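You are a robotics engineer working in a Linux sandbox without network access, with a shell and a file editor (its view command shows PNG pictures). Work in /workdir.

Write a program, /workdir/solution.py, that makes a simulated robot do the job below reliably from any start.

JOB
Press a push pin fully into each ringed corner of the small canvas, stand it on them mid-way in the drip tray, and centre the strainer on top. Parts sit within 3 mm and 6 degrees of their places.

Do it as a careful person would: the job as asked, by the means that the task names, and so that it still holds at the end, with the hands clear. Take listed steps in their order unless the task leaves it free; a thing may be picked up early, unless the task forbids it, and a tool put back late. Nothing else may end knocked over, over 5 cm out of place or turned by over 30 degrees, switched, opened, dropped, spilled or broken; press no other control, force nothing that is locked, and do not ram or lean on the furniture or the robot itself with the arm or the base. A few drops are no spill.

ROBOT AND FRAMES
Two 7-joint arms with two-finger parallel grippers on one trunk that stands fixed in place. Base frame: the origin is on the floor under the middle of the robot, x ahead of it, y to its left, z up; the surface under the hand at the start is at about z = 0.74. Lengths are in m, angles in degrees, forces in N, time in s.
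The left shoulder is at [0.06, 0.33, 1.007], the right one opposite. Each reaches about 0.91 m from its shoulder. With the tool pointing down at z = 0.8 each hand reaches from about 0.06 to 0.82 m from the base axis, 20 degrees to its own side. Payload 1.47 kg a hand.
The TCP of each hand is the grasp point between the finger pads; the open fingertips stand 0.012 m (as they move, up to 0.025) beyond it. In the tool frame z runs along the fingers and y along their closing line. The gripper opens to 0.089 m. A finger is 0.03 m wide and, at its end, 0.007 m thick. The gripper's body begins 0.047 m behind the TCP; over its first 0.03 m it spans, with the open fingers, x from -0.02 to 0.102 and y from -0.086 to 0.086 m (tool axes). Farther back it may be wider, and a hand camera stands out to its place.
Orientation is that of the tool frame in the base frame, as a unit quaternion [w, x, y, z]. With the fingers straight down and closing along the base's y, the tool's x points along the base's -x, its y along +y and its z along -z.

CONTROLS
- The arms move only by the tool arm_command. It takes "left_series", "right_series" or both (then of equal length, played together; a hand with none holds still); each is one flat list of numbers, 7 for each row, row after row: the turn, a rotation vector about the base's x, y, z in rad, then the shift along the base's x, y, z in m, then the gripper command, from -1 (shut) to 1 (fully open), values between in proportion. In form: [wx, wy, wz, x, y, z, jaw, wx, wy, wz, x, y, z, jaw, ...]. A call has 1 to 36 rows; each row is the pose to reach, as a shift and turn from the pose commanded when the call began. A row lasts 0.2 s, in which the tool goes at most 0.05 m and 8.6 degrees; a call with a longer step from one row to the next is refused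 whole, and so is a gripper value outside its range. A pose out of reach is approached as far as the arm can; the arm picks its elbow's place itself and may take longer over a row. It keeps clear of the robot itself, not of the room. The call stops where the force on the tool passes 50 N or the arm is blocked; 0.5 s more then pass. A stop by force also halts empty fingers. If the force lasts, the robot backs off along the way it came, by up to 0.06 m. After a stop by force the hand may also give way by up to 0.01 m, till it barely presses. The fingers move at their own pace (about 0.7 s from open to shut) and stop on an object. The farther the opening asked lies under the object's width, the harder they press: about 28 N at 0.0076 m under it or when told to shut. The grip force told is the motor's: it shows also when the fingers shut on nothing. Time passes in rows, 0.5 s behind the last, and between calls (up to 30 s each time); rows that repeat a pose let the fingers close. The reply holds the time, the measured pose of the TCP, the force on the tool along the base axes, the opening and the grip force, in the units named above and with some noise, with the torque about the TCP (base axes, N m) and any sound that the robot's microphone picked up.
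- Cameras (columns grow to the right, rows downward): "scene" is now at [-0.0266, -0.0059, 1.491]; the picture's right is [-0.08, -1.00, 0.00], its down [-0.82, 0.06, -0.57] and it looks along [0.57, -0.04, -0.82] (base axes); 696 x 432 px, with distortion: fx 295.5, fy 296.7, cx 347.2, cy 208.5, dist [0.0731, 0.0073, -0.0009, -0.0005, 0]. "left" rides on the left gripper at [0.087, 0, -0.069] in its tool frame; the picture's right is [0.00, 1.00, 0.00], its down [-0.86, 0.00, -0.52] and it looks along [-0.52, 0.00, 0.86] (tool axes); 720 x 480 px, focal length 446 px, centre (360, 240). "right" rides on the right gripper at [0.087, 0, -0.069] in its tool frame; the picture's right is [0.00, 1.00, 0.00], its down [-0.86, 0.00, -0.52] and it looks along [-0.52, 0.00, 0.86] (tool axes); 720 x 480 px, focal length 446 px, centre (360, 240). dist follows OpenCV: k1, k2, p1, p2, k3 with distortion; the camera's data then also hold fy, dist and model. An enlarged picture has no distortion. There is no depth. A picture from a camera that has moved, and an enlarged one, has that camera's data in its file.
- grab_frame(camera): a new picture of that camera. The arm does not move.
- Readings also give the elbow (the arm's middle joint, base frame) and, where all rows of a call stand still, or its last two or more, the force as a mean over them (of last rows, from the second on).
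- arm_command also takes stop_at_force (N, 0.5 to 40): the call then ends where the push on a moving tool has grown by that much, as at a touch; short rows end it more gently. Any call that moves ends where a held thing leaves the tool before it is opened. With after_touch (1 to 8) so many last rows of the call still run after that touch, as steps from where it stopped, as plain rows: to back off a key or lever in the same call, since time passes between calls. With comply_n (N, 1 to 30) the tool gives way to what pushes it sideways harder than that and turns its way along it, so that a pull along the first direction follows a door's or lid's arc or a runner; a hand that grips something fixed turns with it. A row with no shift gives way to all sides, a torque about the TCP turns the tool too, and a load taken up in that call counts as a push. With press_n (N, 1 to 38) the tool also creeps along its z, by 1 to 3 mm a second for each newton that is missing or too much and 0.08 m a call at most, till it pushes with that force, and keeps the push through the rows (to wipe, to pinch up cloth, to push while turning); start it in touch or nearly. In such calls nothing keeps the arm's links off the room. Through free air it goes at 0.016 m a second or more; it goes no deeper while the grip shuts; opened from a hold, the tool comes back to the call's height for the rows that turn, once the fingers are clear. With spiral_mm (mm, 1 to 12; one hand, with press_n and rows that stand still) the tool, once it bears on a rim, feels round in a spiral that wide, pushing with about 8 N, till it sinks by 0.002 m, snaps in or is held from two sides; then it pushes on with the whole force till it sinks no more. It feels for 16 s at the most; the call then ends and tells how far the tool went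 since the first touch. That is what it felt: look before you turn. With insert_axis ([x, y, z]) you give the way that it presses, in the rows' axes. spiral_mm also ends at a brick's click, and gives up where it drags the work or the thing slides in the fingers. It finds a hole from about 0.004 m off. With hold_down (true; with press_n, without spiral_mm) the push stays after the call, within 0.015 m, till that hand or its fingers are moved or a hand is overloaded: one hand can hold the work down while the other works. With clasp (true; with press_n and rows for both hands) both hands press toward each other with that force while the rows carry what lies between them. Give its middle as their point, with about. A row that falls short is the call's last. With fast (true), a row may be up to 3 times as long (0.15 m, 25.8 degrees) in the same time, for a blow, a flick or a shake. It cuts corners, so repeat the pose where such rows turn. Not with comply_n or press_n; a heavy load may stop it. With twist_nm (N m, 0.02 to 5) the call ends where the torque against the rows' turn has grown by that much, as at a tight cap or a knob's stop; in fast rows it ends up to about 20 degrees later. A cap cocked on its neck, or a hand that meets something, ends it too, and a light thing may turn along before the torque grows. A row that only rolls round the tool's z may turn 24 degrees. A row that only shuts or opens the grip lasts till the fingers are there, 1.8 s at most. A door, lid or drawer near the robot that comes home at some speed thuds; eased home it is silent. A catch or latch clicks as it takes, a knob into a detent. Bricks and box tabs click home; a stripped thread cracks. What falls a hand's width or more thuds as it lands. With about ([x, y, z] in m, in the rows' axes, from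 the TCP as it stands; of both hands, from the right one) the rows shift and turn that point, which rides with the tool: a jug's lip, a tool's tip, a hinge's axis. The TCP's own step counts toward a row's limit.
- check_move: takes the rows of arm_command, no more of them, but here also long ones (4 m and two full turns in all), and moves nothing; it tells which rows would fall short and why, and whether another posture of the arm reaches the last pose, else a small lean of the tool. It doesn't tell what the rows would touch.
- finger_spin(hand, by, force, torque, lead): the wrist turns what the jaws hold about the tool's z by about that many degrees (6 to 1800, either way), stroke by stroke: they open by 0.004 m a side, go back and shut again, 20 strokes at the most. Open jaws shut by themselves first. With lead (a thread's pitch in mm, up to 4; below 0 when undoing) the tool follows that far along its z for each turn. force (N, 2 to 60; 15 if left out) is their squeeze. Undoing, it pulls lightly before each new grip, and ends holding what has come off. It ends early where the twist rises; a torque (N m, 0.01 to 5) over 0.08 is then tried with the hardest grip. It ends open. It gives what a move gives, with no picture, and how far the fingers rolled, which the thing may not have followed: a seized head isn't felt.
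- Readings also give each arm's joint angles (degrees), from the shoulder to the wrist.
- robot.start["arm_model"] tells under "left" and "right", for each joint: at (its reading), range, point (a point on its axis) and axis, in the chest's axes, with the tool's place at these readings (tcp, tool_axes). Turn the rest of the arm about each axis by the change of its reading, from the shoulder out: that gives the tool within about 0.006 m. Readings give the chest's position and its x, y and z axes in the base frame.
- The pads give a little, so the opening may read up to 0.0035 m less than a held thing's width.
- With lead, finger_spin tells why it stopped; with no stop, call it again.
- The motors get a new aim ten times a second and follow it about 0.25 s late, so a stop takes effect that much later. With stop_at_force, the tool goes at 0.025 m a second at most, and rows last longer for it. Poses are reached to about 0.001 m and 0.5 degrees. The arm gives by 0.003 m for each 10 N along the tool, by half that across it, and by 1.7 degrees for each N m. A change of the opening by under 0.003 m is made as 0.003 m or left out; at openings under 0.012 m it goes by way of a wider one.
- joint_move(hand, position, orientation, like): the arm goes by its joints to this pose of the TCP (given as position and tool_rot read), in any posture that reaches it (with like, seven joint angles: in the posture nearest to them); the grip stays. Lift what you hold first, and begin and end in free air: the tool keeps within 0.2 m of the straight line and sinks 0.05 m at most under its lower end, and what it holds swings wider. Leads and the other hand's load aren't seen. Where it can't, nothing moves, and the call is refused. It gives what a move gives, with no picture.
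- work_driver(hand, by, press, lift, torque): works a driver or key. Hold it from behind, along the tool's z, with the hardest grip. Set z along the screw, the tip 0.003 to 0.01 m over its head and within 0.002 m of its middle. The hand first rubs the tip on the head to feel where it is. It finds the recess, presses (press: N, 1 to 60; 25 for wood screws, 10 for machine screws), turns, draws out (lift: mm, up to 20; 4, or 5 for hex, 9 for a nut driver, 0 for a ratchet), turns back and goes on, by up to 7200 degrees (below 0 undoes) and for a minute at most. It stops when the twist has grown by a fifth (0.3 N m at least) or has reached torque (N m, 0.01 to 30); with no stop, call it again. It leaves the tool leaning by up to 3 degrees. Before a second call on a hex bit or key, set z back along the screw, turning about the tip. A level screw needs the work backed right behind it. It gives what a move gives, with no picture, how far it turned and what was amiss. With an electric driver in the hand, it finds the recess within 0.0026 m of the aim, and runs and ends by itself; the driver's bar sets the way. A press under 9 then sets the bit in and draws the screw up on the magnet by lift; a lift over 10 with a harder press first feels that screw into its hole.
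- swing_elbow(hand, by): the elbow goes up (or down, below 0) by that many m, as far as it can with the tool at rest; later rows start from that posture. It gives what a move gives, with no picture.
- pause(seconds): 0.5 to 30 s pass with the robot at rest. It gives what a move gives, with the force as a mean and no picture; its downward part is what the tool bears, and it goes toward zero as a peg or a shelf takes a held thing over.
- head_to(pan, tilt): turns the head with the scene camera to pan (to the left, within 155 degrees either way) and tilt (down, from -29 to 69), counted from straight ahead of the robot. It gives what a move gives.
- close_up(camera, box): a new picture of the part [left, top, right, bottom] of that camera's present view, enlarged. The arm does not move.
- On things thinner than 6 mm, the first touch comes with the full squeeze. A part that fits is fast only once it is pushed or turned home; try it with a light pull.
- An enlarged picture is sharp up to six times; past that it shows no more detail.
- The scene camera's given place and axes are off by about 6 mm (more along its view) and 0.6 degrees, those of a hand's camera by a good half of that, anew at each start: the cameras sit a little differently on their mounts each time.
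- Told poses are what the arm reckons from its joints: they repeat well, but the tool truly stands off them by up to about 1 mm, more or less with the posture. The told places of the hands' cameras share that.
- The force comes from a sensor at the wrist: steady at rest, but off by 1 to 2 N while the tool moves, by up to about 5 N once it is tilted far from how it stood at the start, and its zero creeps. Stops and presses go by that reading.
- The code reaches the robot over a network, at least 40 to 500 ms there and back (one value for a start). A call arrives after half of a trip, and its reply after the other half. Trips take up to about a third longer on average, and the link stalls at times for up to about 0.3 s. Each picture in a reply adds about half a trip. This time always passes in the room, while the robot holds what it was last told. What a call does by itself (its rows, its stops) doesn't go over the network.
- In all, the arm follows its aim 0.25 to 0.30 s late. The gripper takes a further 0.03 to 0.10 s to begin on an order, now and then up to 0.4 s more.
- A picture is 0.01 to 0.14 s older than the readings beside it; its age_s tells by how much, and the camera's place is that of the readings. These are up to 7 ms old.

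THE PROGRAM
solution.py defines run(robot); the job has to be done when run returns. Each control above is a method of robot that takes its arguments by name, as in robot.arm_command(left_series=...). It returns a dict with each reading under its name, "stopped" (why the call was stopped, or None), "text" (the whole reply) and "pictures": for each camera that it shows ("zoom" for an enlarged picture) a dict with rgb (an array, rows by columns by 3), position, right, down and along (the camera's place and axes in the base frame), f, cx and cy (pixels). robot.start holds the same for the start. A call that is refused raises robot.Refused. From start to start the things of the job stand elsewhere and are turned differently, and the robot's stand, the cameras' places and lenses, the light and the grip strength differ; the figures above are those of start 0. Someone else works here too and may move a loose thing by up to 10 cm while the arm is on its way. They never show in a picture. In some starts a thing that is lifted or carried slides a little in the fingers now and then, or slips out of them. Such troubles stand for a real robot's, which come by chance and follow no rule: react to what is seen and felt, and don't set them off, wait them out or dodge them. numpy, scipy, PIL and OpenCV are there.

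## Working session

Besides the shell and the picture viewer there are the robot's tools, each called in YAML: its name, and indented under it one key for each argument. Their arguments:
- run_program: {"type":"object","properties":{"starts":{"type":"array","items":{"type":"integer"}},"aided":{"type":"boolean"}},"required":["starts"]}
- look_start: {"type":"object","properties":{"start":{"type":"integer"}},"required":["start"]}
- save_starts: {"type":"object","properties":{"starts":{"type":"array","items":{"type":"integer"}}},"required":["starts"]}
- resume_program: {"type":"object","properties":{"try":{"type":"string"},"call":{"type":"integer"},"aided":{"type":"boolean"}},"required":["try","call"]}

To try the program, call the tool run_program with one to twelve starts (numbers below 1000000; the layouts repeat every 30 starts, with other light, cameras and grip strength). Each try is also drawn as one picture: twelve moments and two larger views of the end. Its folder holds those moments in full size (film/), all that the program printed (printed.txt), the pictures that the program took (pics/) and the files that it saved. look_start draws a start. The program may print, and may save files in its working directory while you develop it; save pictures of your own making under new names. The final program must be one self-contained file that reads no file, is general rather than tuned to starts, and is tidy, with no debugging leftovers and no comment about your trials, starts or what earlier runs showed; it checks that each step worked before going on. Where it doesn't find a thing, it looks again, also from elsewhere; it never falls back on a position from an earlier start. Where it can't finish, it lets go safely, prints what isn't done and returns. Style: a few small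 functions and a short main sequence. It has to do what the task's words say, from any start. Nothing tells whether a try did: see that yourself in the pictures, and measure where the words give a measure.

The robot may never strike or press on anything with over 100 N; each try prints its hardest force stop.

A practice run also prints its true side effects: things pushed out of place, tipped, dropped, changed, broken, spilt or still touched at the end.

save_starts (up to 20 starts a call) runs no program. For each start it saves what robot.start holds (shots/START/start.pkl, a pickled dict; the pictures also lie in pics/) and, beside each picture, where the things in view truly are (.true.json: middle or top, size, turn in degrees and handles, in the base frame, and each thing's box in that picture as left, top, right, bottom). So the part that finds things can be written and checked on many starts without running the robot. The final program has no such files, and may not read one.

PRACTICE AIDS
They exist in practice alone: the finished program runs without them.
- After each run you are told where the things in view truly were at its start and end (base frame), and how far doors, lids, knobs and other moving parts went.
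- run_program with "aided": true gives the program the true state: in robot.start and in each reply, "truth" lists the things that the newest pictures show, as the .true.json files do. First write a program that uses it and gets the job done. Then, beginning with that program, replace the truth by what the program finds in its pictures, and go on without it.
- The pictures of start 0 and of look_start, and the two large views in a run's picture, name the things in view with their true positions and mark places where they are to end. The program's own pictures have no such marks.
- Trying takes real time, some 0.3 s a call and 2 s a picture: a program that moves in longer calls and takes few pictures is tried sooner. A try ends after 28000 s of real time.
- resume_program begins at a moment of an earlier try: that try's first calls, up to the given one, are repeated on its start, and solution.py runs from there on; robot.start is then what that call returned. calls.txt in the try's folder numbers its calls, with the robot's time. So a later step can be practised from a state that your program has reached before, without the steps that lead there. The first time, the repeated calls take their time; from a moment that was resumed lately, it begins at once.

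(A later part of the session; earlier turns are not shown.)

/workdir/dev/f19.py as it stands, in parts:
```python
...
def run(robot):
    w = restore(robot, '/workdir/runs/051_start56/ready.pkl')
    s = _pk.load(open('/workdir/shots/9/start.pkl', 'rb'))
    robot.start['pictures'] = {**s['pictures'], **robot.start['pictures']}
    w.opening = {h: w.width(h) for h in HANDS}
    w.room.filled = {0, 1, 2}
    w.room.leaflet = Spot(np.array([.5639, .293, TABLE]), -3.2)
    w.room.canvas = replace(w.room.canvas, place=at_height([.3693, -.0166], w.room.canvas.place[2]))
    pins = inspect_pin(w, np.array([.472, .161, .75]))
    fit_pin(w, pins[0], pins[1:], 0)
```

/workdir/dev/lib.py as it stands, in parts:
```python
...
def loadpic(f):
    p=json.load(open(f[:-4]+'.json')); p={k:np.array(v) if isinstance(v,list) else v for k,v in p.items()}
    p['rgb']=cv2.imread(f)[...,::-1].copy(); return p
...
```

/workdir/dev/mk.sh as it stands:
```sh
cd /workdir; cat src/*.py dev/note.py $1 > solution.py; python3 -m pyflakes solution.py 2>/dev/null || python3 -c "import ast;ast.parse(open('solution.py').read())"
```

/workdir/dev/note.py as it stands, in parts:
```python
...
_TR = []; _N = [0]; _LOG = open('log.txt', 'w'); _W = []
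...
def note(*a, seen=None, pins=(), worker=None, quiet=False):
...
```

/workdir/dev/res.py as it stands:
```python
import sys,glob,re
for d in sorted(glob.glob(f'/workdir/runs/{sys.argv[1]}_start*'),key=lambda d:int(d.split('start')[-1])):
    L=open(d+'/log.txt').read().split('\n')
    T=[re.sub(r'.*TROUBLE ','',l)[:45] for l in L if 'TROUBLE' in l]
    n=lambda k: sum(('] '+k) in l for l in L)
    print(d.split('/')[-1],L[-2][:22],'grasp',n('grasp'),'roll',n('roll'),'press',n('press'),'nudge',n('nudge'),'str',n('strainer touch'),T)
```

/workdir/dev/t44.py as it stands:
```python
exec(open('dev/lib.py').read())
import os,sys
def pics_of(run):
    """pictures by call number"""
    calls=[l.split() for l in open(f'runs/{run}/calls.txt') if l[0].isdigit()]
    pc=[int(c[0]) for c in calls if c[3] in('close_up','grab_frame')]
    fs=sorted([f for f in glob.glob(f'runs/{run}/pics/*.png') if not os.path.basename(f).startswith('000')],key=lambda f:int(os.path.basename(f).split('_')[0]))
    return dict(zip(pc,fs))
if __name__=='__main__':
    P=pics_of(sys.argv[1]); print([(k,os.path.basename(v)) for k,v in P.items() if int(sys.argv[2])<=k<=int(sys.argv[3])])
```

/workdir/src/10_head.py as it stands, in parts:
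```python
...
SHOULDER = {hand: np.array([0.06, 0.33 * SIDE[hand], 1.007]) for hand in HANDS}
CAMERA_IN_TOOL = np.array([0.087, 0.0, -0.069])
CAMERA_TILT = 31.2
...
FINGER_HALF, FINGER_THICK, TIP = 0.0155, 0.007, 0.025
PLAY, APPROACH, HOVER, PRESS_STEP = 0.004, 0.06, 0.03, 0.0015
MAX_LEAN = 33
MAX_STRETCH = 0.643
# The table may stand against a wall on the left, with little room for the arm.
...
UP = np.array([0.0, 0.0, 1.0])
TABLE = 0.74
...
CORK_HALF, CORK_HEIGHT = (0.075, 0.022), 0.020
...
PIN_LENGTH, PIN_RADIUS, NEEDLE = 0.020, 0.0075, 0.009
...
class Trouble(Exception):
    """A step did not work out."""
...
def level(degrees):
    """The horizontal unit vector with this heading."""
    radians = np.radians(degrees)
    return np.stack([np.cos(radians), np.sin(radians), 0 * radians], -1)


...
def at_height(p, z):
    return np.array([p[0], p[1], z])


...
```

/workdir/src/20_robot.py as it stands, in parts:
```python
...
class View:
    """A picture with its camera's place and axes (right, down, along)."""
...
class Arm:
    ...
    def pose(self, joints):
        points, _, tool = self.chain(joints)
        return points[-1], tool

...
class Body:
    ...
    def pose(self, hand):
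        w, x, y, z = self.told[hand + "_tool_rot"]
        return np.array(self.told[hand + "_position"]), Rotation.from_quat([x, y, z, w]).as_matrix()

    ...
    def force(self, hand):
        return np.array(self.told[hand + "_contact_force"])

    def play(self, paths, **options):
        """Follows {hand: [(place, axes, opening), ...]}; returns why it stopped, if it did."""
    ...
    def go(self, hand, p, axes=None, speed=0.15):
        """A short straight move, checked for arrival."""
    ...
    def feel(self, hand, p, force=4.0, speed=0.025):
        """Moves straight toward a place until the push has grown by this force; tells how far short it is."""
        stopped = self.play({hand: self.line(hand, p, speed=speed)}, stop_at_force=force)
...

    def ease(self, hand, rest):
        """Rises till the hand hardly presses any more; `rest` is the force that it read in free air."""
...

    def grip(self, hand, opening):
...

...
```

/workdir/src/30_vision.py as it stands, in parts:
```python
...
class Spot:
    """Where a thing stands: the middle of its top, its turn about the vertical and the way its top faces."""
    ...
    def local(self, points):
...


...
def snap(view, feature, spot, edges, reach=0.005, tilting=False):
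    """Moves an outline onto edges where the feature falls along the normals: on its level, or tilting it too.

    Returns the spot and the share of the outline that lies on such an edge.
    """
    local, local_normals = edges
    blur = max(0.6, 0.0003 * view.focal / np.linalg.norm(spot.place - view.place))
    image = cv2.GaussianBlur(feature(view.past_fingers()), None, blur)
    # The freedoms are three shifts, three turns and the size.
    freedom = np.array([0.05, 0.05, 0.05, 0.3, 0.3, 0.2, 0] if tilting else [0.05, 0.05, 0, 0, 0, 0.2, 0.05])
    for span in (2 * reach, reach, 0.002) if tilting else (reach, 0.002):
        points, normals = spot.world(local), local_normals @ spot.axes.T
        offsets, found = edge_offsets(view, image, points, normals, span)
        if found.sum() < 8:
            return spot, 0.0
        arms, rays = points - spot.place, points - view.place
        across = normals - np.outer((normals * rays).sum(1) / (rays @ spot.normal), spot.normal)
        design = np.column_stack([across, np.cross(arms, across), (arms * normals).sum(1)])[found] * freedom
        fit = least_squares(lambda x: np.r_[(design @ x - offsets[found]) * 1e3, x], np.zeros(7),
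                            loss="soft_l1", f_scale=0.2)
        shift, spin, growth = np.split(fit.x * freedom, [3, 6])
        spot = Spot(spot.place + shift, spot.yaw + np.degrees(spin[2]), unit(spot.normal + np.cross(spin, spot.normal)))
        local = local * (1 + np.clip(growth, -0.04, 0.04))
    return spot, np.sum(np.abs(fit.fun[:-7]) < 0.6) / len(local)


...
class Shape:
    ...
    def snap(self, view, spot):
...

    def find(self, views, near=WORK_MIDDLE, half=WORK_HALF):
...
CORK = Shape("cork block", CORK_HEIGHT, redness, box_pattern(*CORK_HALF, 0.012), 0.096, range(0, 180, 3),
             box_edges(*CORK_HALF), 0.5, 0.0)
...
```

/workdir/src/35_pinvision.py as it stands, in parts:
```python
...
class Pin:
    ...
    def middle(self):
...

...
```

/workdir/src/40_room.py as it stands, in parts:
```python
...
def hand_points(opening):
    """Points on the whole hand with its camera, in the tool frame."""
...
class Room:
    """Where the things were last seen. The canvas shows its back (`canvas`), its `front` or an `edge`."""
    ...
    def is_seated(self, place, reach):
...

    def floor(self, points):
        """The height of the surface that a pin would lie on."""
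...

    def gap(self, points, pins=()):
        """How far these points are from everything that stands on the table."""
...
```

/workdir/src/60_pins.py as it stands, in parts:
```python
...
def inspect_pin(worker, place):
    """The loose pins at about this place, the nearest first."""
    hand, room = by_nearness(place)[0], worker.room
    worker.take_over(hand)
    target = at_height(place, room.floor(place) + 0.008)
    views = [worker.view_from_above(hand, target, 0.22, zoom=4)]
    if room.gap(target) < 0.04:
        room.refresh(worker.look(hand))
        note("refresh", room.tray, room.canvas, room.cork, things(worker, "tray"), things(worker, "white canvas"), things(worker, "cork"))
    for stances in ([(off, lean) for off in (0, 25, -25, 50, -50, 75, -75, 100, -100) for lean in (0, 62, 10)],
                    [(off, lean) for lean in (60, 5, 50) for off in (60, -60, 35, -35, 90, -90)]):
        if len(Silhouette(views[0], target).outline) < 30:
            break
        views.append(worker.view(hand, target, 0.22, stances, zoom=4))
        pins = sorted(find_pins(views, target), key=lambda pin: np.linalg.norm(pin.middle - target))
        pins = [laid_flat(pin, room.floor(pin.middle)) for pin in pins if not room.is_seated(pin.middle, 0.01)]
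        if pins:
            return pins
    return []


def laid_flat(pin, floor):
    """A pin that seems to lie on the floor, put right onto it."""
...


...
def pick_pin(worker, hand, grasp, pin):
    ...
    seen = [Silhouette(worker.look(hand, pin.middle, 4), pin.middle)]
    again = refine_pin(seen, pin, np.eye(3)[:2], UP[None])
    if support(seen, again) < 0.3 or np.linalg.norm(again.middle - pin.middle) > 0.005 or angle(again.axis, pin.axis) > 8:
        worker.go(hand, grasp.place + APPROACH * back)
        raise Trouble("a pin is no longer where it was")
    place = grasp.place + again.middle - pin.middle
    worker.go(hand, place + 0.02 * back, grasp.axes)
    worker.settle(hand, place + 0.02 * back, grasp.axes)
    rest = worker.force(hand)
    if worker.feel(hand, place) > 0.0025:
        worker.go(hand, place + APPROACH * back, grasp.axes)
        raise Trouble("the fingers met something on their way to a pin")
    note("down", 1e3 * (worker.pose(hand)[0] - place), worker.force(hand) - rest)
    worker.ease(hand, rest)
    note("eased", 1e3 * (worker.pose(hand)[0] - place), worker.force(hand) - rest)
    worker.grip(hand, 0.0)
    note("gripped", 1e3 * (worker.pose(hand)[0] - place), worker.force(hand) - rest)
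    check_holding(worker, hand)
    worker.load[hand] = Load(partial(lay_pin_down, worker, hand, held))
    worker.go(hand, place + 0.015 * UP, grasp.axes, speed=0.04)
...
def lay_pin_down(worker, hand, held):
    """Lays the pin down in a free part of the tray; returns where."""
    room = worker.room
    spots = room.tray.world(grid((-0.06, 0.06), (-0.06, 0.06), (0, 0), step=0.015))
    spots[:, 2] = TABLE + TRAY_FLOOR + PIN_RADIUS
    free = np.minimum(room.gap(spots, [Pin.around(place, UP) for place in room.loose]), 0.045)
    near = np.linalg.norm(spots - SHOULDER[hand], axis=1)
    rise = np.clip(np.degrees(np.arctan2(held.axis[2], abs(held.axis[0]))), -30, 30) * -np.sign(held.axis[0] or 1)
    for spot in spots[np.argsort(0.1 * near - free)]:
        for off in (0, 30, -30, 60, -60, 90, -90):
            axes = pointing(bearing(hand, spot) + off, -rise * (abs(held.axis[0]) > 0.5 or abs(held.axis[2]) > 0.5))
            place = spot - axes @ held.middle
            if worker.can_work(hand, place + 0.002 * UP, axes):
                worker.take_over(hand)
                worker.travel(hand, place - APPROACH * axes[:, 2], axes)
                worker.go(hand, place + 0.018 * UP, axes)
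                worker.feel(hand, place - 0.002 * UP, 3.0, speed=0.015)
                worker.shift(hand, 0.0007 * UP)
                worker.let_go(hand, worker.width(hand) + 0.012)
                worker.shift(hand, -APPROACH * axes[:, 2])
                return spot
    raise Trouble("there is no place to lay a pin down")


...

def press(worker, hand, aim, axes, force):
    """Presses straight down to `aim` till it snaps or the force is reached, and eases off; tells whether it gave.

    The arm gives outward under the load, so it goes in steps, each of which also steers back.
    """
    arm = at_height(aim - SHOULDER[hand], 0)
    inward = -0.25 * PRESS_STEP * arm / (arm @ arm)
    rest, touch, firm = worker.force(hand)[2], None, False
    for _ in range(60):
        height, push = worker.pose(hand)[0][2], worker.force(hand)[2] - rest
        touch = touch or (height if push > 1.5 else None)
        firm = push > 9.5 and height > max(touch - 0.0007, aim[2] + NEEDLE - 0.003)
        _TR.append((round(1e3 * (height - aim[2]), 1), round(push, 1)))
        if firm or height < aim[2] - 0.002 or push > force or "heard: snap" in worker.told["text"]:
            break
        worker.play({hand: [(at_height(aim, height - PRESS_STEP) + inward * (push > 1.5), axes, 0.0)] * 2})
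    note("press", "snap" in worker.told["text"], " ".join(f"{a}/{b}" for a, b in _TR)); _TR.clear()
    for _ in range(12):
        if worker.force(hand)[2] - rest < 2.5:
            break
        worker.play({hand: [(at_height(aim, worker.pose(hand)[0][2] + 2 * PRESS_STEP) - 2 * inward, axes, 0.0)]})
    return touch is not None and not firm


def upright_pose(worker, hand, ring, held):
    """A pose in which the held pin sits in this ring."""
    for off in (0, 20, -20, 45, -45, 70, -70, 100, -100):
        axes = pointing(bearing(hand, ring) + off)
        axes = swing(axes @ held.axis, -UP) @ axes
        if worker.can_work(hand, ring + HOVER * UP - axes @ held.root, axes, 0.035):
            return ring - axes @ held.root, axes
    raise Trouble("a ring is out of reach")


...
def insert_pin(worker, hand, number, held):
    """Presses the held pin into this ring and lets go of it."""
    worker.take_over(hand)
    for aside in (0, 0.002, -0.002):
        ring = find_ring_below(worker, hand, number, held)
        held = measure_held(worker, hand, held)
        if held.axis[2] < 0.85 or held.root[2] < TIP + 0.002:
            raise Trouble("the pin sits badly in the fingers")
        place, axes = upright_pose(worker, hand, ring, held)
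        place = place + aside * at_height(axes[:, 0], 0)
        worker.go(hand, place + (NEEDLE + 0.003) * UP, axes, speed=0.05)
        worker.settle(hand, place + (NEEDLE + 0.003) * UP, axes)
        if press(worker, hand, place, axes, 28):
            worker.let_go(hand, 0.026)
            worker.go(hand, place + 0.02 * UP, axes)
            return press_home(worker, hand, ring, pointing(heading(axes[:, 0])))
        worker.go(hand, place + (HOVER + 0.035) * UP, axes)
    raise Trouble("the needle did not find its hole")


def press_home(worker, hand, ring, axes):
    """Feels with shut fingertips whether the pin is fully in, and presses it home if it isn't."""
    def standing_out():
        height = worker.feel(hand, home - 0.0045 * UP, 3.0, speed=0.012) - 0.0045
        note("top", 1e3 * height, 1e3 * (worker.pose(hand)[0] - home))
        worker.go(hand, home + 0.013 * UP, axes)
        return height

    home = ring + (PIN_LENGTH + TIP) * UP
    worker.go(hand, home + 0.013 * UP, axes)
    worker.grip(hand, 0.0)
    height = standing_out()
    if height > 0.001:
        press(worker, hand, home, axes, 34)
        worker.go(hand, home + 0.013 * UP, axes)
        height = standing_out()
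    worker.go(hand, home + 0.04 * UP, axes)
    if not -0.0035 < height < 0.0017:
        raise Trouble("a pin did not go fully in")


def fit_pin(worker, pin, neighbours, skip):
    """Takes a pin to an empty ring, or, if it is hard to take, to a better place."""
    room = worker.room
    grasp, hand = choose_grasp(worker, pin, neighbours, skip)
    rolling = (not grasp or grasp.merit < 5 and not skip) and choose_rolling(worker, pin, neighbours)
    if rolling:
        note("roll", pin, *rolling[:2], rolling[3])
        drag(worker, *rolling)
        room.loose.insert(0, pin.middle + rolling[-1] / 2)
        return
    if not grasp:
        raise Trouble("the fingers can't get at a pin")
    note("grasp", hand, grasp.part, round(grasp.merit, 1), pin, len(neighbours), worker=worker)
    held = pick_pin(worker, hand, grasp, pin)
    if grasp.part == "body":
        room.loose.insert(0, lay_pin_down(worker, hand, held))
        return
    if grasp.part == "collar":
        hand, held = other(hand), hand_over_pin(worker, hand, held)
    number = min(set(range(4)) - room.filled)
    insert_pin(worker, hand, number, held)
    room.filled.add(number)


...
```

```bash
cd /workdir; python3 - <<'E'
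def sub(f,a,b):
    s=open(f).read(); assert s.count(a)==1,(f,a,s.count(a))
    open(f,'w').write(s.replace(a,b))
f='src/60_pins.py'
s=open(f).read()
a=s.index('def press(worker'); b=s.index('def upright_pose')
s=s[:a]+'''def press(worker, hand, aim, axes, force, least_give=0.0):
    """Presses straight down with this force, unless `aim` is well passed before, and eases off.

    Returns how far above `aim` the hand came to a stop; None if it met nothing, or something that gave
    less than `least_give`. The arm gives outward under the load, so each step also steers back.
    """
    arm = at_height(aim - SHOULDER[hand], 0)
    inward = -0.25 * PRESS_STEP * arm / (arm @ arm)
    rest, touch = worker.force(hand)[2], None
    for _ in range(60):
        height, push = worker.pose(hand)[0][2], worker.force(hand)[2] - rest
        touch = touch or (height if push > 1.5 else None)
        blocked = least_give and push > 9.5 and touch - height < least_give
        _TR.append((round(1e3 * (height - aim[2]), 1), str(round(push, 1)) + "S" * ("heard: snap" in worker.told["text"])))
        if blocked or push > force or height < aim[2] - 0.005:
            break
        worker.play({hand: [(at_height(aim, height - PRESS_STEP) + inward * (push > 1.5), axes, 0.0)] * 2})
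    note("press", " ".join(f"{a}/{b}" for a, b in _TR)); _TR.clear()
    for _ in range(12):
        if worker.force(hand)[2] - rest < 2.5:
            break
        worker.play({hand: [(at_height(aim, worker.pose(hand)[0][2] + 2 * PRESS_STEP) - 2 * inward, axes, 0.0)]})
    return None if blocked or not touch else height - aim[2]


'''+s[b:]
a=s.index('def press_home'); b=s.index('def fit_pin')
s=s[:a]+'''def press_home(worker, hand, ring, axes):
    """Presses a pin that sticks in this ring fully in with the shut fingertips, and checks how high it then stands."""
    home = ring + (PIN_LENGTH + TIP) * UP
    worker.go(hand, home + 0.013 * UP, axes)
    worker.grip(hand, 0.0)
    worker.go(hand, home + 0.008 * UP, axes, speed=0.03)
    height = press(worker, hand, home, axes, HOME_FORCE)
    worker.go(hand, home + 0.04 * UP, axes)
    if height is None or not -0.005 < height < 0.002:
        raise Trouble("a pin did not go fully in")


'''+s[b:]
open(f,'w').write(s)
sub(f,"if press(worker, hand, place, axes, 28):","if press(worker, hand, place, axes, STICK_FORCE, least_give=0.0007) is not None:")
sub(f,'''                worker.feel(hand, place - 0.002 * UP, 3.0, speed=0.015)
''','''                rest = worker.force(hand)
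                worker.feel(hand, place - 0.002 * UP, 3.0, speed=0.015)
                worker.ease(hand, rest)
''')
sub('src/10_head.py','MAX_LEAN = 33\n','STICK_FORCE, HOME_FORCE = 20.0, 30.0\nMAX_LEAN = 33\n')
E
sed -i '/note("down"/d;/note("eased"/d;/note("gripped"/d' src/60_pins.py
sh dev/mk.sh
```

```text
(no output)
```

run_program:
  starts: [64,57,52,65,66,67,68,69,70,71,72,73]

```text
start 64: the program ran to its end; ended at 816 s after 573 calls; force stops 0; side effects: none; picture: runs/055_start64/film.png
truly, at the start (base frame, m): small white canvas middle [0.409, 0.011, 0.748], turned 142.0 degrees; pouring strainer middle [0.536, -0.13, 0.757], turned 174.0 degrees; large push pin middle [0.649, 0.023, 0.751], turned 61.0 degrees; large push pin middle [0.65, -0.132, 0.751], turned 4.0 degrees; large push pin middle [0.481, 0.075, 0.747], turned 14.0 degrees; large push pin middle [0.584, 0.241, 0.747], turned 63.0 degrees; cork block middle [0.553, 0.15, 0.75], turned -45.0 degrees; drip tray middle [0.677, -0.038, 0.747], turned -45.0 degrees; medium divider middle [0.776, -0.291, 0.775], turned -45.0 degrees; canvas leaflet middle [0.808, 0.231, 0.873], turned -49.0 degrees; short divider middle [0.799, -0.269, 0.775], turned -45.0 degrees; medium divider middle [0.822, -0.246, 0.775], turned -45.0 degrees; slotted block middle [0.822, -0.246, 0.751], turned -45.0 degrees
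truly, at the end (base frame, m): small white canvas middle [0.677, -0.038, 0.772], turned -136.0 degrees; pouring strainer middle [0.676, -0.038, 0.798], turned 177.0 degrees; large push pin middle [0.589, -0.037, 0.758], turned 10.0 degrees; large push pin middle [0.764, -0.039, 0.759], turned 119.0 degrees; large push pin middle [0.678, 0.049, 0.758], turned -153.0 degrees; large push pin middle [0.676, -0.126, 0.759], turned 10.0 degrees; cork block middle [0.553, 0.15, 0.75], turned -45.0 degrees
Mishap: the right hand holds no pin.

start 57: the program ran to its end; ended at 770 s after 533 calls; force stops 0; side effects: none; picture: runs/055_start57/film.png
truly, at the start (base frame, m): small white canvas middle [0.466, -0.015, 0.748], turned -139.0 degrees; pouring strainer middle [0.574, -0.263, 0.757], turned 176.0 degrees; large push pin middle [0.623, 0.011, 0.747], turned 153.0 degrees; large push pin middle [0.664, -0.104, 0.751], turned 166.0 degrees; large push pin middle [0.37, 0.053, 0.747], turned -54.0 degrees; large push pin middle [0.643, -0.059, 0.751], turned 151.0 degrees; cork block middle [0.553, 0.079, 0.75], turned -45.0 degrees; drip tray middle [0.677, -0.108, 0.747], turned -45.0 degrees
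truly, at the end (base frame, m): small white canvas middle [0.677, -0.109, 0.772], turned -135.0 degrees; pouring strainer middle [0.678, -0.108, 0.798], turned -172.0 degrees; large push pin middle [0.677, -0.021, 0.759], turned 133.0 degrees; large push pin middle [0.765, -0.108, 0.758], turned -6.0 degrees; large push pin middle [0.59, -0.109, 0.758], turned 113.0 degrees; large push pin middle [0.678, -0.196, 0.759], turned 9.0 degrees

start 52: the program ran to its end; ended at 728 s after 517 calls; force stops 0; side effects: none; picture: runs/055_start52/film.png
truly, at the start (base frame, m): small white canvas middle [0.383, -0.022, 0.748], turned 75.0 degrees; pouring strainer middle [0.648, -0.07, 0.757], turned -116.0 degrees; large push pin middle [0.589, -0.089, 0.747], turned -178.0 degrees; large push pin middle [0.514, -0.026, 0.747], turned -129.0 degrees; large push pin middle [0.299, 0.215, 0.747], turned -52.0 degrees; large push pin middle [0.365, 0.093, 0.747], turned -175.0 degrees; canvas leaflet middle [0.572, 0.378, 0.873], turned 9.0 degrees; cork block middle [0.385, 0.147, 0.75], turned 0.0 degrees; drip tray middle [0.605, 0.102, 0.747], turned 0.0 degrees
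truly, at the end (base frame, m): small white canvas middle [0.605, 0.103, 0.772], turned 90.0 degrees; pouring strainer middle [0.605, 0.102, 0.798], turned -105.0 degrees; canvas leaflet middle [0.572, 0.378, 0.873], turned 9.0 degrees; cork block middle [0.385, 0.147, 0.75], turned 0.0 degrees
Mishap: the left hand doesn't hold the canvas.

start 65: the program ran to its end; ended at 659 s after 492 calls; force stops 0; side effects: none; picture: runs/055_start65/film.png
truly, at the start (base frame, m): small white canvas middle [0.415, 0.0, 0.748], turned -105.0 degrees; pouring strainer middle [0.707, -0.073, 0.757], turned 9.0 degrees; large push pin middle [0.628, 0.128, 0.751], turned -176.0 degrees; large push pin middle [0.584, 0.127, 0.751], turned -166.0 degrees; large push pin middle [0.516, -0.109, 0.747], turned 178.0 degrees; large push pin middle [0.568, -0.135, 0.747], turned -47.0 degrees; canvas leaflet middle [0.575, 0.361, 0.873], turned -5.0 degrees; cork block middle [0.435, 0.147, 0.75], turned 0.0 degrees; drip tray middle [0.655, 0.102, 0.747], turned 0.0 degrees
truly, at the end (base frame, m): small white canvas middle [0.653, 0.102, 0.772], turned 180.0 degrees; pouring strainer middle [0.653, 0.102, 0.798], turned 24.0 degrees; canvas leaflet middle [0.575, 0.361, 0.873], turned -5.0 degrees; cork block middle [0.435, 0.147, 0.75], turned 0.0 degrees

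start 66: the program ran to its end; ended at 752 s after 509 calls; force stops 0; side effects: none; picture: runs/055_start66/film.png
truly, at the start (base frame, m): small white canvas middle [0.433, -0.04, 0.748], turned -123.0 degrees; pouring strainer middle [0.573, -0.274, 0.757], turned -107.0 degrees; large push pin middle [0.652, 0.083, 0.747], turned -152.0 degrees; large push pin middle [0.465, 0.113, 0.747], turned 97.0 degrees; large push pin middle [0.633, -0.061, 0.751], turned -76.0 degrees; large push pin middle [0.588, -0.132, 0.751], turned -49.0 degrees; cork block middle [0.553, 0.079, 0.75], turned -45.0 degrees; canvas leaflet middle [0.828, 0.143, 0.873], turned -58.0 degrees; drip tray middle [0.677, -0.108, 0.747], turned -45.0 degrees
truly, at the end (base frame, m): small white canvas middle [0.676, -0.107, 0.772], turned -135.0 degrees; pouring strainer middle [0.676, -0.107, 0.798], turned -93.0 degrees; large push pin middle [0.764, -0.107, 0.758], turned -68.0 degrees; large push pin middle [0.589, -0.107, 0.758], turned 111.0 degrees; large push pin middle [0.676, -0.195, 0.758], turned 9.0 degrees; large push pin middle [0.676, -0.019, 0.759], turned -142.0 degrees

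start 67: the program ran to its end; ended at 833 s after 599 calls; force stops 0; side effects: none; picture: runs/055_start67/film.png
truly, at the start (base frame, m): small white canvas middle [0.477, -0.026, 0.748], turned 2.0 degrees; pouring strainer middle [0.644, -0.068, 0.757], turned -174.0 degrees; large push pin middle [0.561, 0.032, 0.747], turned -43.0 degrees; large push pin middle [0.661, 0.138, 0.751], turned 108.0 degrees; large push pin middle [0.667, -0.14, 0.747], turned 100.0 degrees; large push pin middle [0.673, 0.07, 0.751], turned 109.0 degrees; cork block middle [0.485, 0.147, 0.75], turned 0.0 degrees; canvas leaflet middle [0.602, 0.408, 0.873], turned 5.0 degrees; drip tray middle [0.705, 0.102, 0.747], turned 0.0 degrees
truly, at the end (base frame, m): small white canvas middle [0.705, 0.101, 0.772], turned 180.0 degrees; pouring strainer middle [0.704, 0.101, 0.798], turned -159.0 degrees; large push pin middle [0.643, 0.039, 0.759], turned -35.0 degrees; canvas leaflet middle [0.602, 0.408, 0.873], turned 5.0 degrees; cork block middle [0.485, 0.147, 0.75], turned 0.0 degrees

start 68: the program ran to its end; ended at 830 s after 520 calls; force stops 0; side effects: none; picture: runs/055_start68/film.png
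truly, at the start (base frame, m): small white canvas middle [0.363, -0.077, 0.748], turned -94.0 degrees; pouring strainer middle [0.695, -0.128, 0.757], turned 60.0 degrees; large push pin middle [0.449, -0.013, 0.754], turned 98.0 degrees; large push pin middle [0.476, 0.143, 0.747], turned -161.0 degrees; large push pin middle [0.571, -0.174, 0.747], turned -17.0 degrees; large push pin middle [0.586, 0.033, 0.751], turned -44.0 degrees; cork block middle [0.385, 0.097, 0.75], turned 0.0 degrees; canvas leaflet middle [0.547, 0.35, 0.873], turned -7.0 degrees; drip tray middle [0.605, 0.052, 0.747], turned 0.0 degrees; medium divider middle [0.855, -0.057, 0.775], turned 0.0 degrees; short divider middle [0.855, -0.025, 0.775], turned 0.0 degrees; medium divider middle [0.855, 0.007, 0.775], turned 0.0 degrees
truly, at the end (base frame, m): small white canvas middle [0.605, 0.052, 0.772], turned 180.0 degrees; pouring strainer middle [0.604, 0.053, 0.798], turned 67.0 degrees; canvas leaflet middle [0.547, 0.35, 0.873], turned -7.0 degrees; cork block middle [0.385, 0.097, 0.75], turned 0.0 degrees
Mishap: the right hand doesn't hold the strainer.

start 69: the program ran to its end; ended at 896 s after 610 calls; force stops 0; side effects: none; picture: runs/055_start69/film.png
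truly, at the start (base frame, m): small white canvas middle [0.502, -0.023, 0.748], turned 3.0 degrees; pouring strainer middle [0.738, -0.057, 0.757], turned 166.0 degrees; large push pin middle [0.624, 0.134, 0.751], turned 25.0 degrees; large push pin middle [0.691, 0.147, 0.751], turned 90.0 degrees; large push pin middle [0.624, -0.044, 0.747], turned 16.0 degrees; large push pin middle [0.666, 0.044, 0.751], turned -127.0 degrees; cork block middle [0.485, 0.147, 0.75], turned 0.0 degrees; canvas leaflet middle [0.617, 0.364, 0.873], turned -3.0 degrees; drip tray middle [0.705, 0.102, 0.747], turned 0.0 degrees
truly, at the end (base frame, m): small white canvas middle [0.705, 0.103, 0.772], turned 91.0 degrees; pouring strainer middle [0.704, 0.102, 0.798], turned 179.0 degrees; canvas leaflet middle [0.617, 0.364, 0.873], turned -3.0 degrees; cork block middle [0.485, 0.147, 0.75], turned 0.0 degrees
Mishap: the strainer is no longer where it was.

start 70: the program ran to its end; ended at 786 s after 572 calls; force stops 0; side effects: none; picture: runs/055_start70/film.png
truly, at the start (base frame, m): small white canvas middle [0.386, -0.087, 0.748], turned 108.0 degrees; pouring strainer middle [0.685, -0.153, 0.757], turned -138.0 degrees; large push pin middle [0.553, 0.078, 0.751], turned 83.0 degrees; large push pin middle [0.467, 0.037, 0.747], turned -70.0 degrees; large push pin middle [0.649, -0.068, 0.747], turned -117.0 degrees; large push pin middle [0.562, -0.073, 0.747], turned 122.0 degrees; canvas leaflet middle [0.547, 0.32, 0.873], turned 1.0 degrees; cork block middle [0.385, 0.097, 0.75], turned 0.0 degrees; drip tray middle [0.605, 0.052, 0.747], turned 0.0 degrees; medium divider middle [0.855, -0.057, 0.775], turned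 0.0 degrees
truly, at the end (base frame, m): small white canvas middle [0.604, 0.052, 0.772], turned 0.0 degrees; pouring strainer middle [0.605, 0.052, 0.798], turned -118.0 degrees; large push pin middle [0.666, 0.114, 0.758], turned 119.0 degrees; large push pin middle [0.666, -0.01, 0.759], turned -64.0 degrees; large push pin middle [0.542, 0.113, 0.759], turned -78.0 degrees; large push pin middle [0.542, -0.011, 0.758], turned -137.0 degrees; canvas leaflet middle [0.547, 0.32, 0.873], turned 1.0 degrees; cork block middle [0.385, 0.097, 0.75], turned 0.0 degrees

start 71: the program ran to its end; ended at 654 s after 503 calls; force stops 0; side effects: none; picture: runs/055_start71/film.png
truly, at the start (base frame, m): small white canvas middle [0.312, 0.023, 0.748], turned 96.0 degrees; pouring strainer middle [0.656, -0.066, 0.757], turned 155.0 degrees; large push pin middle [0.427, 0.042, 0.747], turned 179.0 degrees; large push pin middle [0.463, -0.042, 0.747], turned 176.0 degrees; large push pin middle [0.421, -0.134, 0.747], turned -115.0 degrees; large push pin middle [0.304, 0.247, 0.747], turned -102.0 degrees; canvas leaflet middle [0.491, 0.376, 0.873], turned 2.0 degrees; cork block middle [0.335, 0.147, 0.75], turned 0.0 degrees; drip tray middle [0.555, 0.102, 0.747], turned 0.0 degrees
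truly, at the end (base frame, m): small white canvas middle [0.555, 0.102, 0.772], turned 0.0 degrees; pouring strainer middle [0.556, 0.101, 0.798], turned 172.0 degrees; canvas leaflet middle [0.491, 0.376, 0.873], turned 2.0 degrees; cork block middle [0.335, 0.147, 0.75], turned 0.0 degrees

start 72: the program ran to its end; ended at 874 s after 623 calls; force stops 0; side effects: none; picture: runs/055_start72/film.png
truly, at the start (base frame, m): small white canvas middle [0.411, -0.023, 0.748], turned -1.0 degrees; pouring strainer middle [0.653, -0.138, 0.757], turned 50.0 degrees; large push pin middle [0.328, 0.179, 0.747], turned -136.0 degrees; large push pin middle [0.587, 0.127, 0.751], turned -87.0 degrees; large push pin middle [0.649, 0.096, 0.751], turned 145.0 degrees; large push pin middle [0.516, 0.063, 0.747], turned -105.0 degrees; canvas leaflet middle [0.552, 0.307, 0.873], turned 1.0 degrees; cork block middle [0.435, 0.097, 0.75], turned 0.0 degrees; drip tray middle [0.655, 0.052, 0.747], turned 0.0 degrees
truly, at the end (base frame, m): small white canvas middle [0.656, 0.052, 0.772], turned -180.0 degrees; pouring strainer middle [0.655, 0.053, 0.798], turned 65.0 degrees; large push pin middle [0.718, -0.009, 0.758], turned -166.0 degrees; large push pin middle [0.717, 0.115, 0.759], turned -97.0 degrees; large push pin middle [0.593, 0.114, 0.758], turned 13.0 degrees; large push pin middle [0.594, -0.01, 0.759], turned 77.0 degrees; canvas leaflet middle [0.552, 0.307, 0.873], turned 1.0 degrees; cork block middle [0.435, 0.097, 0.75], turned 0.0 degrees
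Mishap: the fingers can't get at a pin.
Mishap: a pin is no longer where it was.

start 73: the program ran to its end; ended at 891 s after 590 calls; force stops 0; side effects: none; picture: runs/055_start73/film.png
truly, at the start (base frame, m): small white canvas middle [0.398, -0.054, 0.748], turned -2.0 degrees; pouring strainer middle [0.654, -0.144, 0.757], turned -173.0 degrees; large push pin middle [0.413, -0.151, 0.747], turned 106.0 degrees; large push pin middle [0.477, 0.153, 0.747], turned -146.0 degrees; large push pin middle [0.45, 0.167, 0.747], turned 126.0 degrees; large push pin middle [0.525, 0.119, 0.751], turned -178.0 degrees; cork block middle [0.385, 0.097, 0.75], turned 0.0 degrees; canvas leaflet middle [0.523, 0.318, 0.873], turned -2.0 degrees; drip tray middle [0.605, 0.052, 0.747], turned 0.0 degrees
truly, at the end (base frame, m): small white canvas middle [0.606, 0.052, 0.772], turned 90.0 degrees; pouring strainer middle [0.607, 0.051, 0.798], turned -156.0 degrees; large push pin middle [0.668, -0.01, 0.759], turned 112.0 degrees; large push pin middle [0.544, 0.114, 0.758], turned 114.0 degrees; large push pin middle [0.668, 0.114, 0.759], turned 149.0 degrees; large push pin middle [0.544, -0.01, 0.758], turned 106.0 degrees; canvas leaflet middle [0.524, 0.321, 0.873], turned -2.0 degrees; cork block middle [0.385, 0.097, 0.75], turned 0.0 degrees
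Mishap: a pin is no longer where it was.
```

```bash
cd /workdir; python3 dev/res.py 055; python3 - <<'E'
import glob,re
for r in sorted(glob.glob('/workdir/runs/055_*')):
    out=[]
    for l in open(r+'/log.txt'):
        if '] press ' in l:
            t=l.split('] press ')[1].split(); out.append(t[-1]+('*' if 'S' in l else ''))
    print(r[-2:],' '.join(out))
E
grep -E "survey|grasp|TROUBLE|roll|loose|refresh" runs/055_start72/log.txt | cut -c1-200; grep -E "survey|grasp|TROUBLE|roll|loose|plan|lower|nudge|drag" runs/055_start73/log.txt | cut -c1-200
```

```text
055_start52 [517 728s r806] END grasp 4 roll 0 press 8 nudge 1 str 2 ["the left hand doesn't hold the canvas"]
055_start57 [533 770s r866] END grasp 5 roll 0 press 8 nudge 2 str 1 []
055_start64 [573 816s r889] END grasp 5 roll 0 press 8 nudge 5 str 1 ['the right hand holds no pin']
055_start65 [492 659s r749] END grasp 4 roll 0 press 8 nudge 1 str 1 []
055_start66 [509 752s r843] END grasp 4 roll 0 press 8 nudge 0 str 2 []
055_start67 [599 832s r878] END grasp 5 roll 0 press 8 nudge 8 str 1 []
055_start68 [520 830s r908] END grasp 5 roll 0 press 8 nudge 1 str 1 ["the right hand doesn't hold the strainer"]
055_start69 [610 896s r916] END grasp 5 roll 0 press 8 nudge 5 str 2 ['the strainer is no longer where it was']
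055_start70 [572 786s r845] END grasp 6 roll 0 press 8 nudge 1 str 2 []
055_start71 [503 654s r747] END grasp 5 roll 0 press 8 nudge 1 str 1 []
055_start72 [623 874s r934] END grasp 5 roll 2 press 8 nudge 5 str 1 ["the fingers can't get at a pin", 'a pin is no longer where it was']
055_start73 [590 891s r934] END grasp 8 roll 0 press 8 nudge 2 str 1 ['a pin is no longer where it was']
52 -5.4/14.1S* -1.7/33.4 -5.0/16.9* -1.7/31.5 -6.4/13.9S* -2.3/33.0 -6.6/15.4S* -1.5/32.2
57 -7.7/14.0S* -1.8/30.3 -5.1/15.6 -1.7/30.8* -7.7/14.2S* -1.3/30.9 -7.6/16.0S* -1.7/30.5
64 -8.8/14.2S* -4.3/31.0 -5.2/16.5 -3.9/30.4* -5.9/16.8 -3.9/33.1* -5.1/20.8* -1.8/30.8
65 -1.1/22.4* -1.6/31.1 -3.3/21.5* -1.7/30.6 -0.4/20.9* -1.9/31.0 -1.2/20.8* -1.8/30.2
66 -5.7/16.0* -1.7/31.2 -6.4/14.7S* -2.1/30.5 -6.0/16.0* -1.8/32.6 -6.1/13.9S* -2.0/30.6
67 0.6/20.7* -2.1/30.6 -0.2/20.1* -2.2/30.4 -0.9/22.2* -2.0/30.8 -0.7/21.8* -2.2/32.6
68 -0.8/20.8* -1.7/30.8 -2.1/21.9* -2.3/31.7 -0.2/20.9* -2.4/31.4 -0.2/20.5* -1.6/30.8
69 -5.1/19.5* -1.1/30.4 -7.1/17.9* -1.9/30.7 -5.3/18.9* -1.5/30.4 -5.1/19.1* -1.4/31.9
70 -2.0/20.6* -1.9/30.2 -2.3/20.6* -1.9/31.2 -1.4/20.1* -1.4/32.7 -2.5/20.9* -1.4/30.9
71 -5.9/19.7* -1.5/30.5 -5.7/19.6* -1.8/32.4 -5.4/19.6* -1.8/30.6 -5.9/20.0* -2.0/33.0
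72 -0.6/20.6* -1.7/30.4 -0.6/20.9* -1.3/30.4 -0.7/20.9* -1.7/32.5 -1.4/22.0* -1.7/30.5
73 -1.0/21.2* -1.6/31.3 -1.1/21.1* -1.7/32.6 -2.0/20.4* -1.7/31.2 -1.8/20.7* -1.6/30.3
[12 16s r37] survey Spot([409.1 -22.8],-0.5) None None Spot([657.2  51.6],0.3) Spot([ 653.2 -136.7],0.0) Spot([436.5  98.3],0.2) Spot([556.  210.8],1.6) 4
[40 70s r103] survey Spot([410.6 -22.5],-0.6) None None Spot([654.7  51.4],0.2) Spot([ 653.7 -136.2],0.0) Spot([434.4  98.1],0.2) Spot([552.  211.2],1.6) 4
[40 70s r106] loose [[0.652, 0.099, 0.75], [0.589, 0.126, 0.75], [0.323, 0.183, 0.75], [0.512, 0.064, 0.75]]
[44 80s r114] grasp left collar 15.8 Pin([645.6  91.4 751.5],[-0.57 -0.82  0.03]) 0
[142 190s r220] refresh Spot([654.4  51.6],0.1) Spot([410.6 -22.5],-0.6) Spot([446.4  98.7],0.1) [] [] []
[144 192s r226] grasp left collar 9.4 Pin([580.9 126.7 751.5],[-1.   -0.03  0.03]) 0
[232 292s r327] refresh Spot([654.4  51.6],0.1) Spot([410.6 -22.5],-0.6) Spot([463.2 100.1],0.2) [] [] []
[235 297s r331] grasp left collar 15.8 Pin([331.2 175.5 747.5],[ 0.71 -0.7   0.03]) 0
[322 411s r449] refresh Spot([653.3  52.4],0.2) Spot([411.8 -20.2],-1.6) Spot([463.2 100.1],0.2) [] [] []
[324 414s r458] roll Pin([520.2  62.4 747.5],[ 0.97 -0.23  0.03]) left [0.5165 0.0604 0.78  ] [-0.    -0.014  0.   ]
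[335 434s r477] refresh Spot([653.4  52.2],0.2) Spot([413.9 -23.3],-1.7) Spot([463.2 100.1],0.2) [] [] []
[337 436s r488] roll Pin([520.2  58.7 747.5],[ 0.98 -0.2   0.03]) left [0.524  0.0608 0.78  ] [ 0.007  -0.0121  0.    ]
[350 460s r507] refresh Spot([653.4  52.2],0.2) Spot([412.7 -19.8],-1.4) Spot([464.5  96.9],0.4) [] [] []
[352 463s r518] TROUBLE the fingers can't get at a pin
[373 504s r566] survey Spot([411.9 -20. ],-1.4) None None Spot([654.4  51.7],0.2) Spot([ 653.1 -136.4],0.0) Spot([435.4  95.3],0.3) Spot([554.  211.1],1.6) 7
[373 504s r567] loose [[0.703, 0.006, 0.75], [0.51, 0.054, 0.75]]
[378 520s r580] grasp left head 13.7 Pin([697.9   7.6 731.3],[-0.21 -0.1  -0.97]) 0
[385 533s r588] TROUBLE a pin is no longer where it was
[408 567s r621] survey Spot([411.9 -20.1],-1.4) None None Spot([654.5  51.6],0.3) Spot([ 653.4 -136.7],0.0) Spot([435.4  95. ],180.4) Spot([554. 211.],1.6) 7
[408 567s r621] loose [[0.702, 0.005, 0.75], [0.51, 0.054, 0.75]]
[418 586s r639] refresh Spot([654.5  51.6],0.3) Spot([412.7 -20.1],-1.4) Spot([435.   96.6],180.2) [] [] []
[420 588s r641] grasp left collar 14.9 Pin([520.7  55.1 747.5],[ 1.   -0.05  0.03]) 0
[515 699s r763] survey Spot([413.5 -21.7],-1.1,z753.7,t0.1) None None Spot([653.   51.1],0.4) Spot([ 653.4 -136.4],0.0) Spot([434.2  97.8],0.2) Spot([554.  210.9],1.6) 4
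[12 20s r30] survey Spot([400.2 -52.8],87.6) None None Spot([603.3  54.8],0.2) Spot([ 661.6 -144.9],0.0) Spot([383.1 100.5],0.1) Spot([512.  225.7],-1.8) 4
[40 80s r92] survey Spot([398.6 -54.3],87.6) None None Spot([604.3  52.5],0.2) Spot([ 655.1 -144.4],0.0) Spot([384.3  99.1],0.2) Spot([514.  223.3],-1.8) 4
[40 80s r92] loose [[0.653, 0.011, 0.75], [0.524, 0.124, 0.75], [0.418, -0.149, 0.75], [0.473, 0.158, 0.75], [0.453, 0.17, 0.75]]
[45 92s r104] grasp left head 14.8 Pin([649.1   6.2 732.5],[-0.19 -0.13 -0.97]) 0
[51 106s r113] TROUBLE a pin is no longer where it was
[73 146s r156] survey Spot([398.8 -54.3],87.7) None None Spot([603.7  52.9],0.3) Spot([ 655.2 -144.3],0.0) Spot([385.4  96.5],0.5) Spot([514.  223.1],-1.8) 7
[73 146s r157] loose [[0.419, -0.149, 0.75], [0.523, 0.123, 0.75], [0.473, 0.158, 0.75], [0.454, 0.17, 0.75], [0.653, 0.011, 0.75]]
[79 160s r167] grasp right body 10.0 Pin([ 408.6 -153.   747.5],[-0.96 -0.29  0.03]) 0
[98 189s r187] grasp left collar 15.8 Pin([554.9  17.  751.5],[-0.79  0.61  0.03]) 0
[190 312s r314] grasp left body 9.5 Pin([524.9 113.7 751.5],[ 0.06 -1.    0.03]) 0
[210 340s r334] grasp left collar 15.8 Pin([556.   88.4 751.5],[-0.37 -0.93  0.03]) 0
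[295 452s r442] grasp right body 10.0 Pin([480.  149.2 747.5],[ 0.58 -0.81  0.03]) 1
[318 489s r475] grasp left collar 15.8 Pin([554.7   4.6 751.5],[-0.82 -0.56  0.03]) 0
[406 607s r619] grasp left collar 15.8 Pin([433.2 164.8 747.5],[-0.73 -0.69  0.03]) 0
[516 756s r789] survey Spot([404.6 -49.2],87.4,z754.5,t0.4) None None Spot([605.4  52.1],0.1) Spot([ 655.2 -144.6],0.0) Spot([384.2  98.9],0.0) Spot([520. 226.],-2.1) 4
[517 763s r793] plan left 180 (1, 0) [0.4559 0.0392 0.88  ] [ 0.   -0.71  0.71]
[534 795s r837] lower right Spot([599.4  52.1],180.1) 37 1
[544 819s r875] nudge 0 [ 2.6645 -0.9394] -0.0 [0. 0. 0. 0.]
[554 835s r888] nudge 3 [ 0.5855 -1.1951] 0.0 [0.4204 0.     0.     0.    ]
```

```bash
cd /workdir; cat > dev/t46.py <<'E'
exec(open('dev/t44.py').read().split("if __name__")[0])
def truth(s,name):
    for f in glob.glob(f'shots/{s%30}/pics/*.true.json'):
        for t in json.load(open(f))['things']:
            if name in t['name']: return t
from multiprocessing import Pool
def one(r):
    run=os.path.basename(r); s=int(run.split('start')[1]); t=truth(s,'cork')
    if not t: return run,None
    corr=pickle.load(open(r+'/ready.pkl','rb'))[1]
    P=pics_of(run); true=Spot(at_height(t['centre'],TABLE+CORK_HEIGHT),t['yaw'])
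    wide=[(k,f) for k,f in P.items() if 'zoom' not in f and k>31]
    V={k:View(loadpic(f),corr[f.split('_')[-1][:-4]]) for k,f in wide}
    cork=CORK.find([V[k] for k,f in wide[:4]]); out=[true.local(cork.place)[:2]*1e3]
    for k,f in wide[4:]:
        if k-1 in P and 'zoom' in P[k-1] and k<450:
            spot,share=CORK.snap(V[k],cork)
            if share>.3: cork=spot; out.append(true.local(cork.place)[:2]*1e3)
    return run,' '.join(str(o.round().astype(int)) for o in out)
with Pool(6) as p:
    for x in p.map(one,sorted(glob.glob('runs/051_*')+glob.glob('runs/055_*'))): print(*x)
E
python3 dev/t46.py > /tmp/a.txt; python3 - <<'E'
def sub(f,a,b):
    s=open(f).read(); assert s.count(a)==1,(f,a,s.count(a))
    open(f,'w').write(s.replace(a,b))
f='src/30_vision.py'
sub(f,'''    local, local_normals = edges
''','''    local, local_normals = edges
    size = np.abs((local * local_normals).sum(1)).min()
''')
sub(f,"(arms * normals).sum(1)])[found]","np.full(len(arms), size)])[found]")
sub(f,"local = local * (1 + np.clip(growth, -0.04, 0.04))","local = local + local_normals * size * np.clip(growth, -0.04, 0.04)")
E
python3 dev/t46.py > /tmp/b.txt; paste -d'|' /tmp/a.txt /tmp/b.txt | sed 's/|0[0-9_a-z]*/  ==> /'
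```

```text
051_start54 [0 3] [-2  1] [0 1]  ==>  [-2  1] [-2  2] [1 1]
051_start55 [0 0] [ 2 -2] [-7 -3]  ==>  [ 0 -1] [ 0 -1] [-1 -3]
051_start56 [-11   1] [-9 -1]  ==>  [-13   1] [-13  -1]
051_start57 [5 0] [2 1]  ==>  [3 0] [3 1]
051_start58 [-1 -1] [-4  2] [-1 -1] [-2 -1]  ==>  [ 2 -1] [-3  2] [ 1 -1] [ 0 -1]
051_start59 [ 2 -2] [ 0 -2] [-2  1]  ==>  [ 1 -1] [-1  1] [0 0] [0 1]
051_start60 [0 1] [-1 -2] [-5  0]  ==>  [0 0] [-1 -2] [-1  0]
051_start61 [ 0 -1]  ==>  [0 0]
051_start62 [-1  2] [2 1] [2 0]  ==>  [-1  2] [2 1] [3 0]
051_start63 [ 0 -1] [-3  1]  ==>  [ 0 -2] [0 1]
051_start64 [1 2] [ 3 -1]  ==>  [1 1] [ 2 -1]
051_start77 [-1  0] [0 1] [-2 -1]  ==>  [-1  0] [0 1] [ 0 -1]
055_start52 [0 2] [ 0 -1]  ==>  [0 2] [-1 -1]
055_start57 [ 6 -1] [7 0] [2 1]  ==>  [ 3 -1] [2 0] [2 0]
055_start64 [1 2] [ 4 -1]  ==>  [-1 -1] [ 2 -1]
055_start65 [ 1 -1]  ==>  [ 5 -1] [ 7 -1]
055_start66 [ 5 -3] [ 5 -2] [6 0]  ==>  [ 7 -2] [ 7 -2] [5 0]
055_start67 [-1  0] [-4 -1]  ==>  [-1 -1] [-1  0]
055_start68 [1 2] [-2  1] [1 1]  ==>  [1 1] [1 1] [1 1]
055_start69 [ 5 -2]  ==>  [ 5 -2]
055_start70 [ 2 -4] [ 1 -1]  ==>  [ 2 -2] [ 0 -2]
055_start71 [ 0 -5] [ 1 -6] [-1 -7]  ==>  [ 0 -5] [ 0 -5] [-1  0]
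055_start72 [-1  1] [11  2] [28  3] [29  0] [30  0]  ==>  [-1  1] [-1  3] [-1 -1] [-1 -1] [0 0] [ 0 -1]
055_start73 [-1  2] [-3  2]  ==>  [-1  2] [-1  2]
```

```bash
cd /workdir; python3 - <<'E'
def sub(f,a,b):
    s=open(f).read(); assert s.count(a)==1,(f,a,s.count(a))
    open(f,'w').write(s.replace(a,b))
f='src/60_pins.py'
sub(f,'''        pins = [laid_flat(pin, room.floor(pin.middle)) for pin in pins if not room.is_seated(pin.middle, 0.01)]
''','''        pins = [laid_flat(pin, room.floor(pin.middle)) for pin in pins
                if pin.middle[2] > TABLE + PIN_RADIUS / 2 and not room.is_seated(pin.middle, 0.01)]
''')
sub(f,'''    """Presses straight down with this force, unless `aim` is well passed before, and eases off.

    Returns how far above `aim` the hand came to a stop; None if it met nothing, or something that gave
    less than `least_give`. The arm gives outward under the load, so each step also steers back.
''','''    """Presses straight down till this force or `aim` is reached, and eases off.

    Returns the height that the hand came down to; None if it met nothing, or something that gave
    less than `least_give`. The arm gives outward under the load, so each step also steers back.
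''')
sub(f,"height < aim[2] - 0.005:","height < aim[2]:")
sub(f,"else height - aim[2]\n","else height\n")
sub(f,"if press(worker, hand, place, axes, STICK_FORCE, least_give=0.0007) is not None:","if press(worker, hand, place - 0.003 * UP, axes, STICK_FORCE, least_give=0.0007):")
sub(f,"press(worker, hand, home, axes, HOME_FORCE)","press(worker, hand, home - 0.008 * UP, axes, HOME_FORCE)")
sub(f,"if height is None or not -0.005 < height < 0.002:","if not height or not -0.0065 < height - home[2] < 0.002:")
E
python3 - <<'E'
import os; os.chdir('/workdir')
exec(open('dev/t44.py').read().split("if __name__")[0])
P=pics_of('055_start73')
room=Room(leaflet=Spot(np.array([.523,.318,TABLE])-.095*level(88.2),-1.8))
t=np.radians(CAMERA_TILT)
for k in P:
    if k<520:
        p=loadpic(P[k])
        if 'zoom' in P[k]: continue
    
for k in P:
    p=loadpic(P[k]); y=p['right']
    if k<520:
        # enlarged pictures keep the camera's axes
        z=np.cos(t)*p['along']-np.sin(t)*p['down']; x=np.cross(y,z); A=np.column_stack([x,y,z]); tcp=p['position']-A@CAMERA_IN_TOOL
        g=[round(1e3*room.gap(tcp+d*z+hand_points(.023)@A.T).min()) for d in (0,.035)]
        if min(g)<40: print(k,os.path.basename(P[k]),tcp.round(3),x.round(2),z.round(2),g)
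E
```

```text
300 341_zoom.png [0.476 0.156 0.8  ] [-0.94  0.34 -0.  ] [ 0.01  0.   -1.  ] [55, 34]
410 456_zoom.png [0.43  0.162 0.8  ] [-0.73 -0.69  0.03] [-0.02 -0.02 -1.  ] [51, 31]
```

```bash
cd /workdir; python3 - <<'E'
import cv2,glob,numpy as np
fs=sorted(glob.glob('runs/055_start73/film/*.png')); ims=[cv2.imread(f).astype(float) for f in fs]
o=[]
for f,i in zip(fs,ims):
    d=np.clip(128+3*(i-ims[-1]),0,255).astype(np.uint8)
    c=cv2.resize(d[40:300,130:430],None,fx=1.1,fy=1.1)
    cv2.putText(c,f.split('/')[-1],(3,14),0,.5,(255,0,0),1); o.append(c)
o[-1]=cv2.resize(ims[-1].astype(np.uint8)[40:300,130:430],None,fx=1.1,fy=1.1)
cv2.imwrite('dev/m.png',np.vstack([np.hstack(o[k:k+4]) for k in (0,4,8)]))
E
```

```text
(no output)
```

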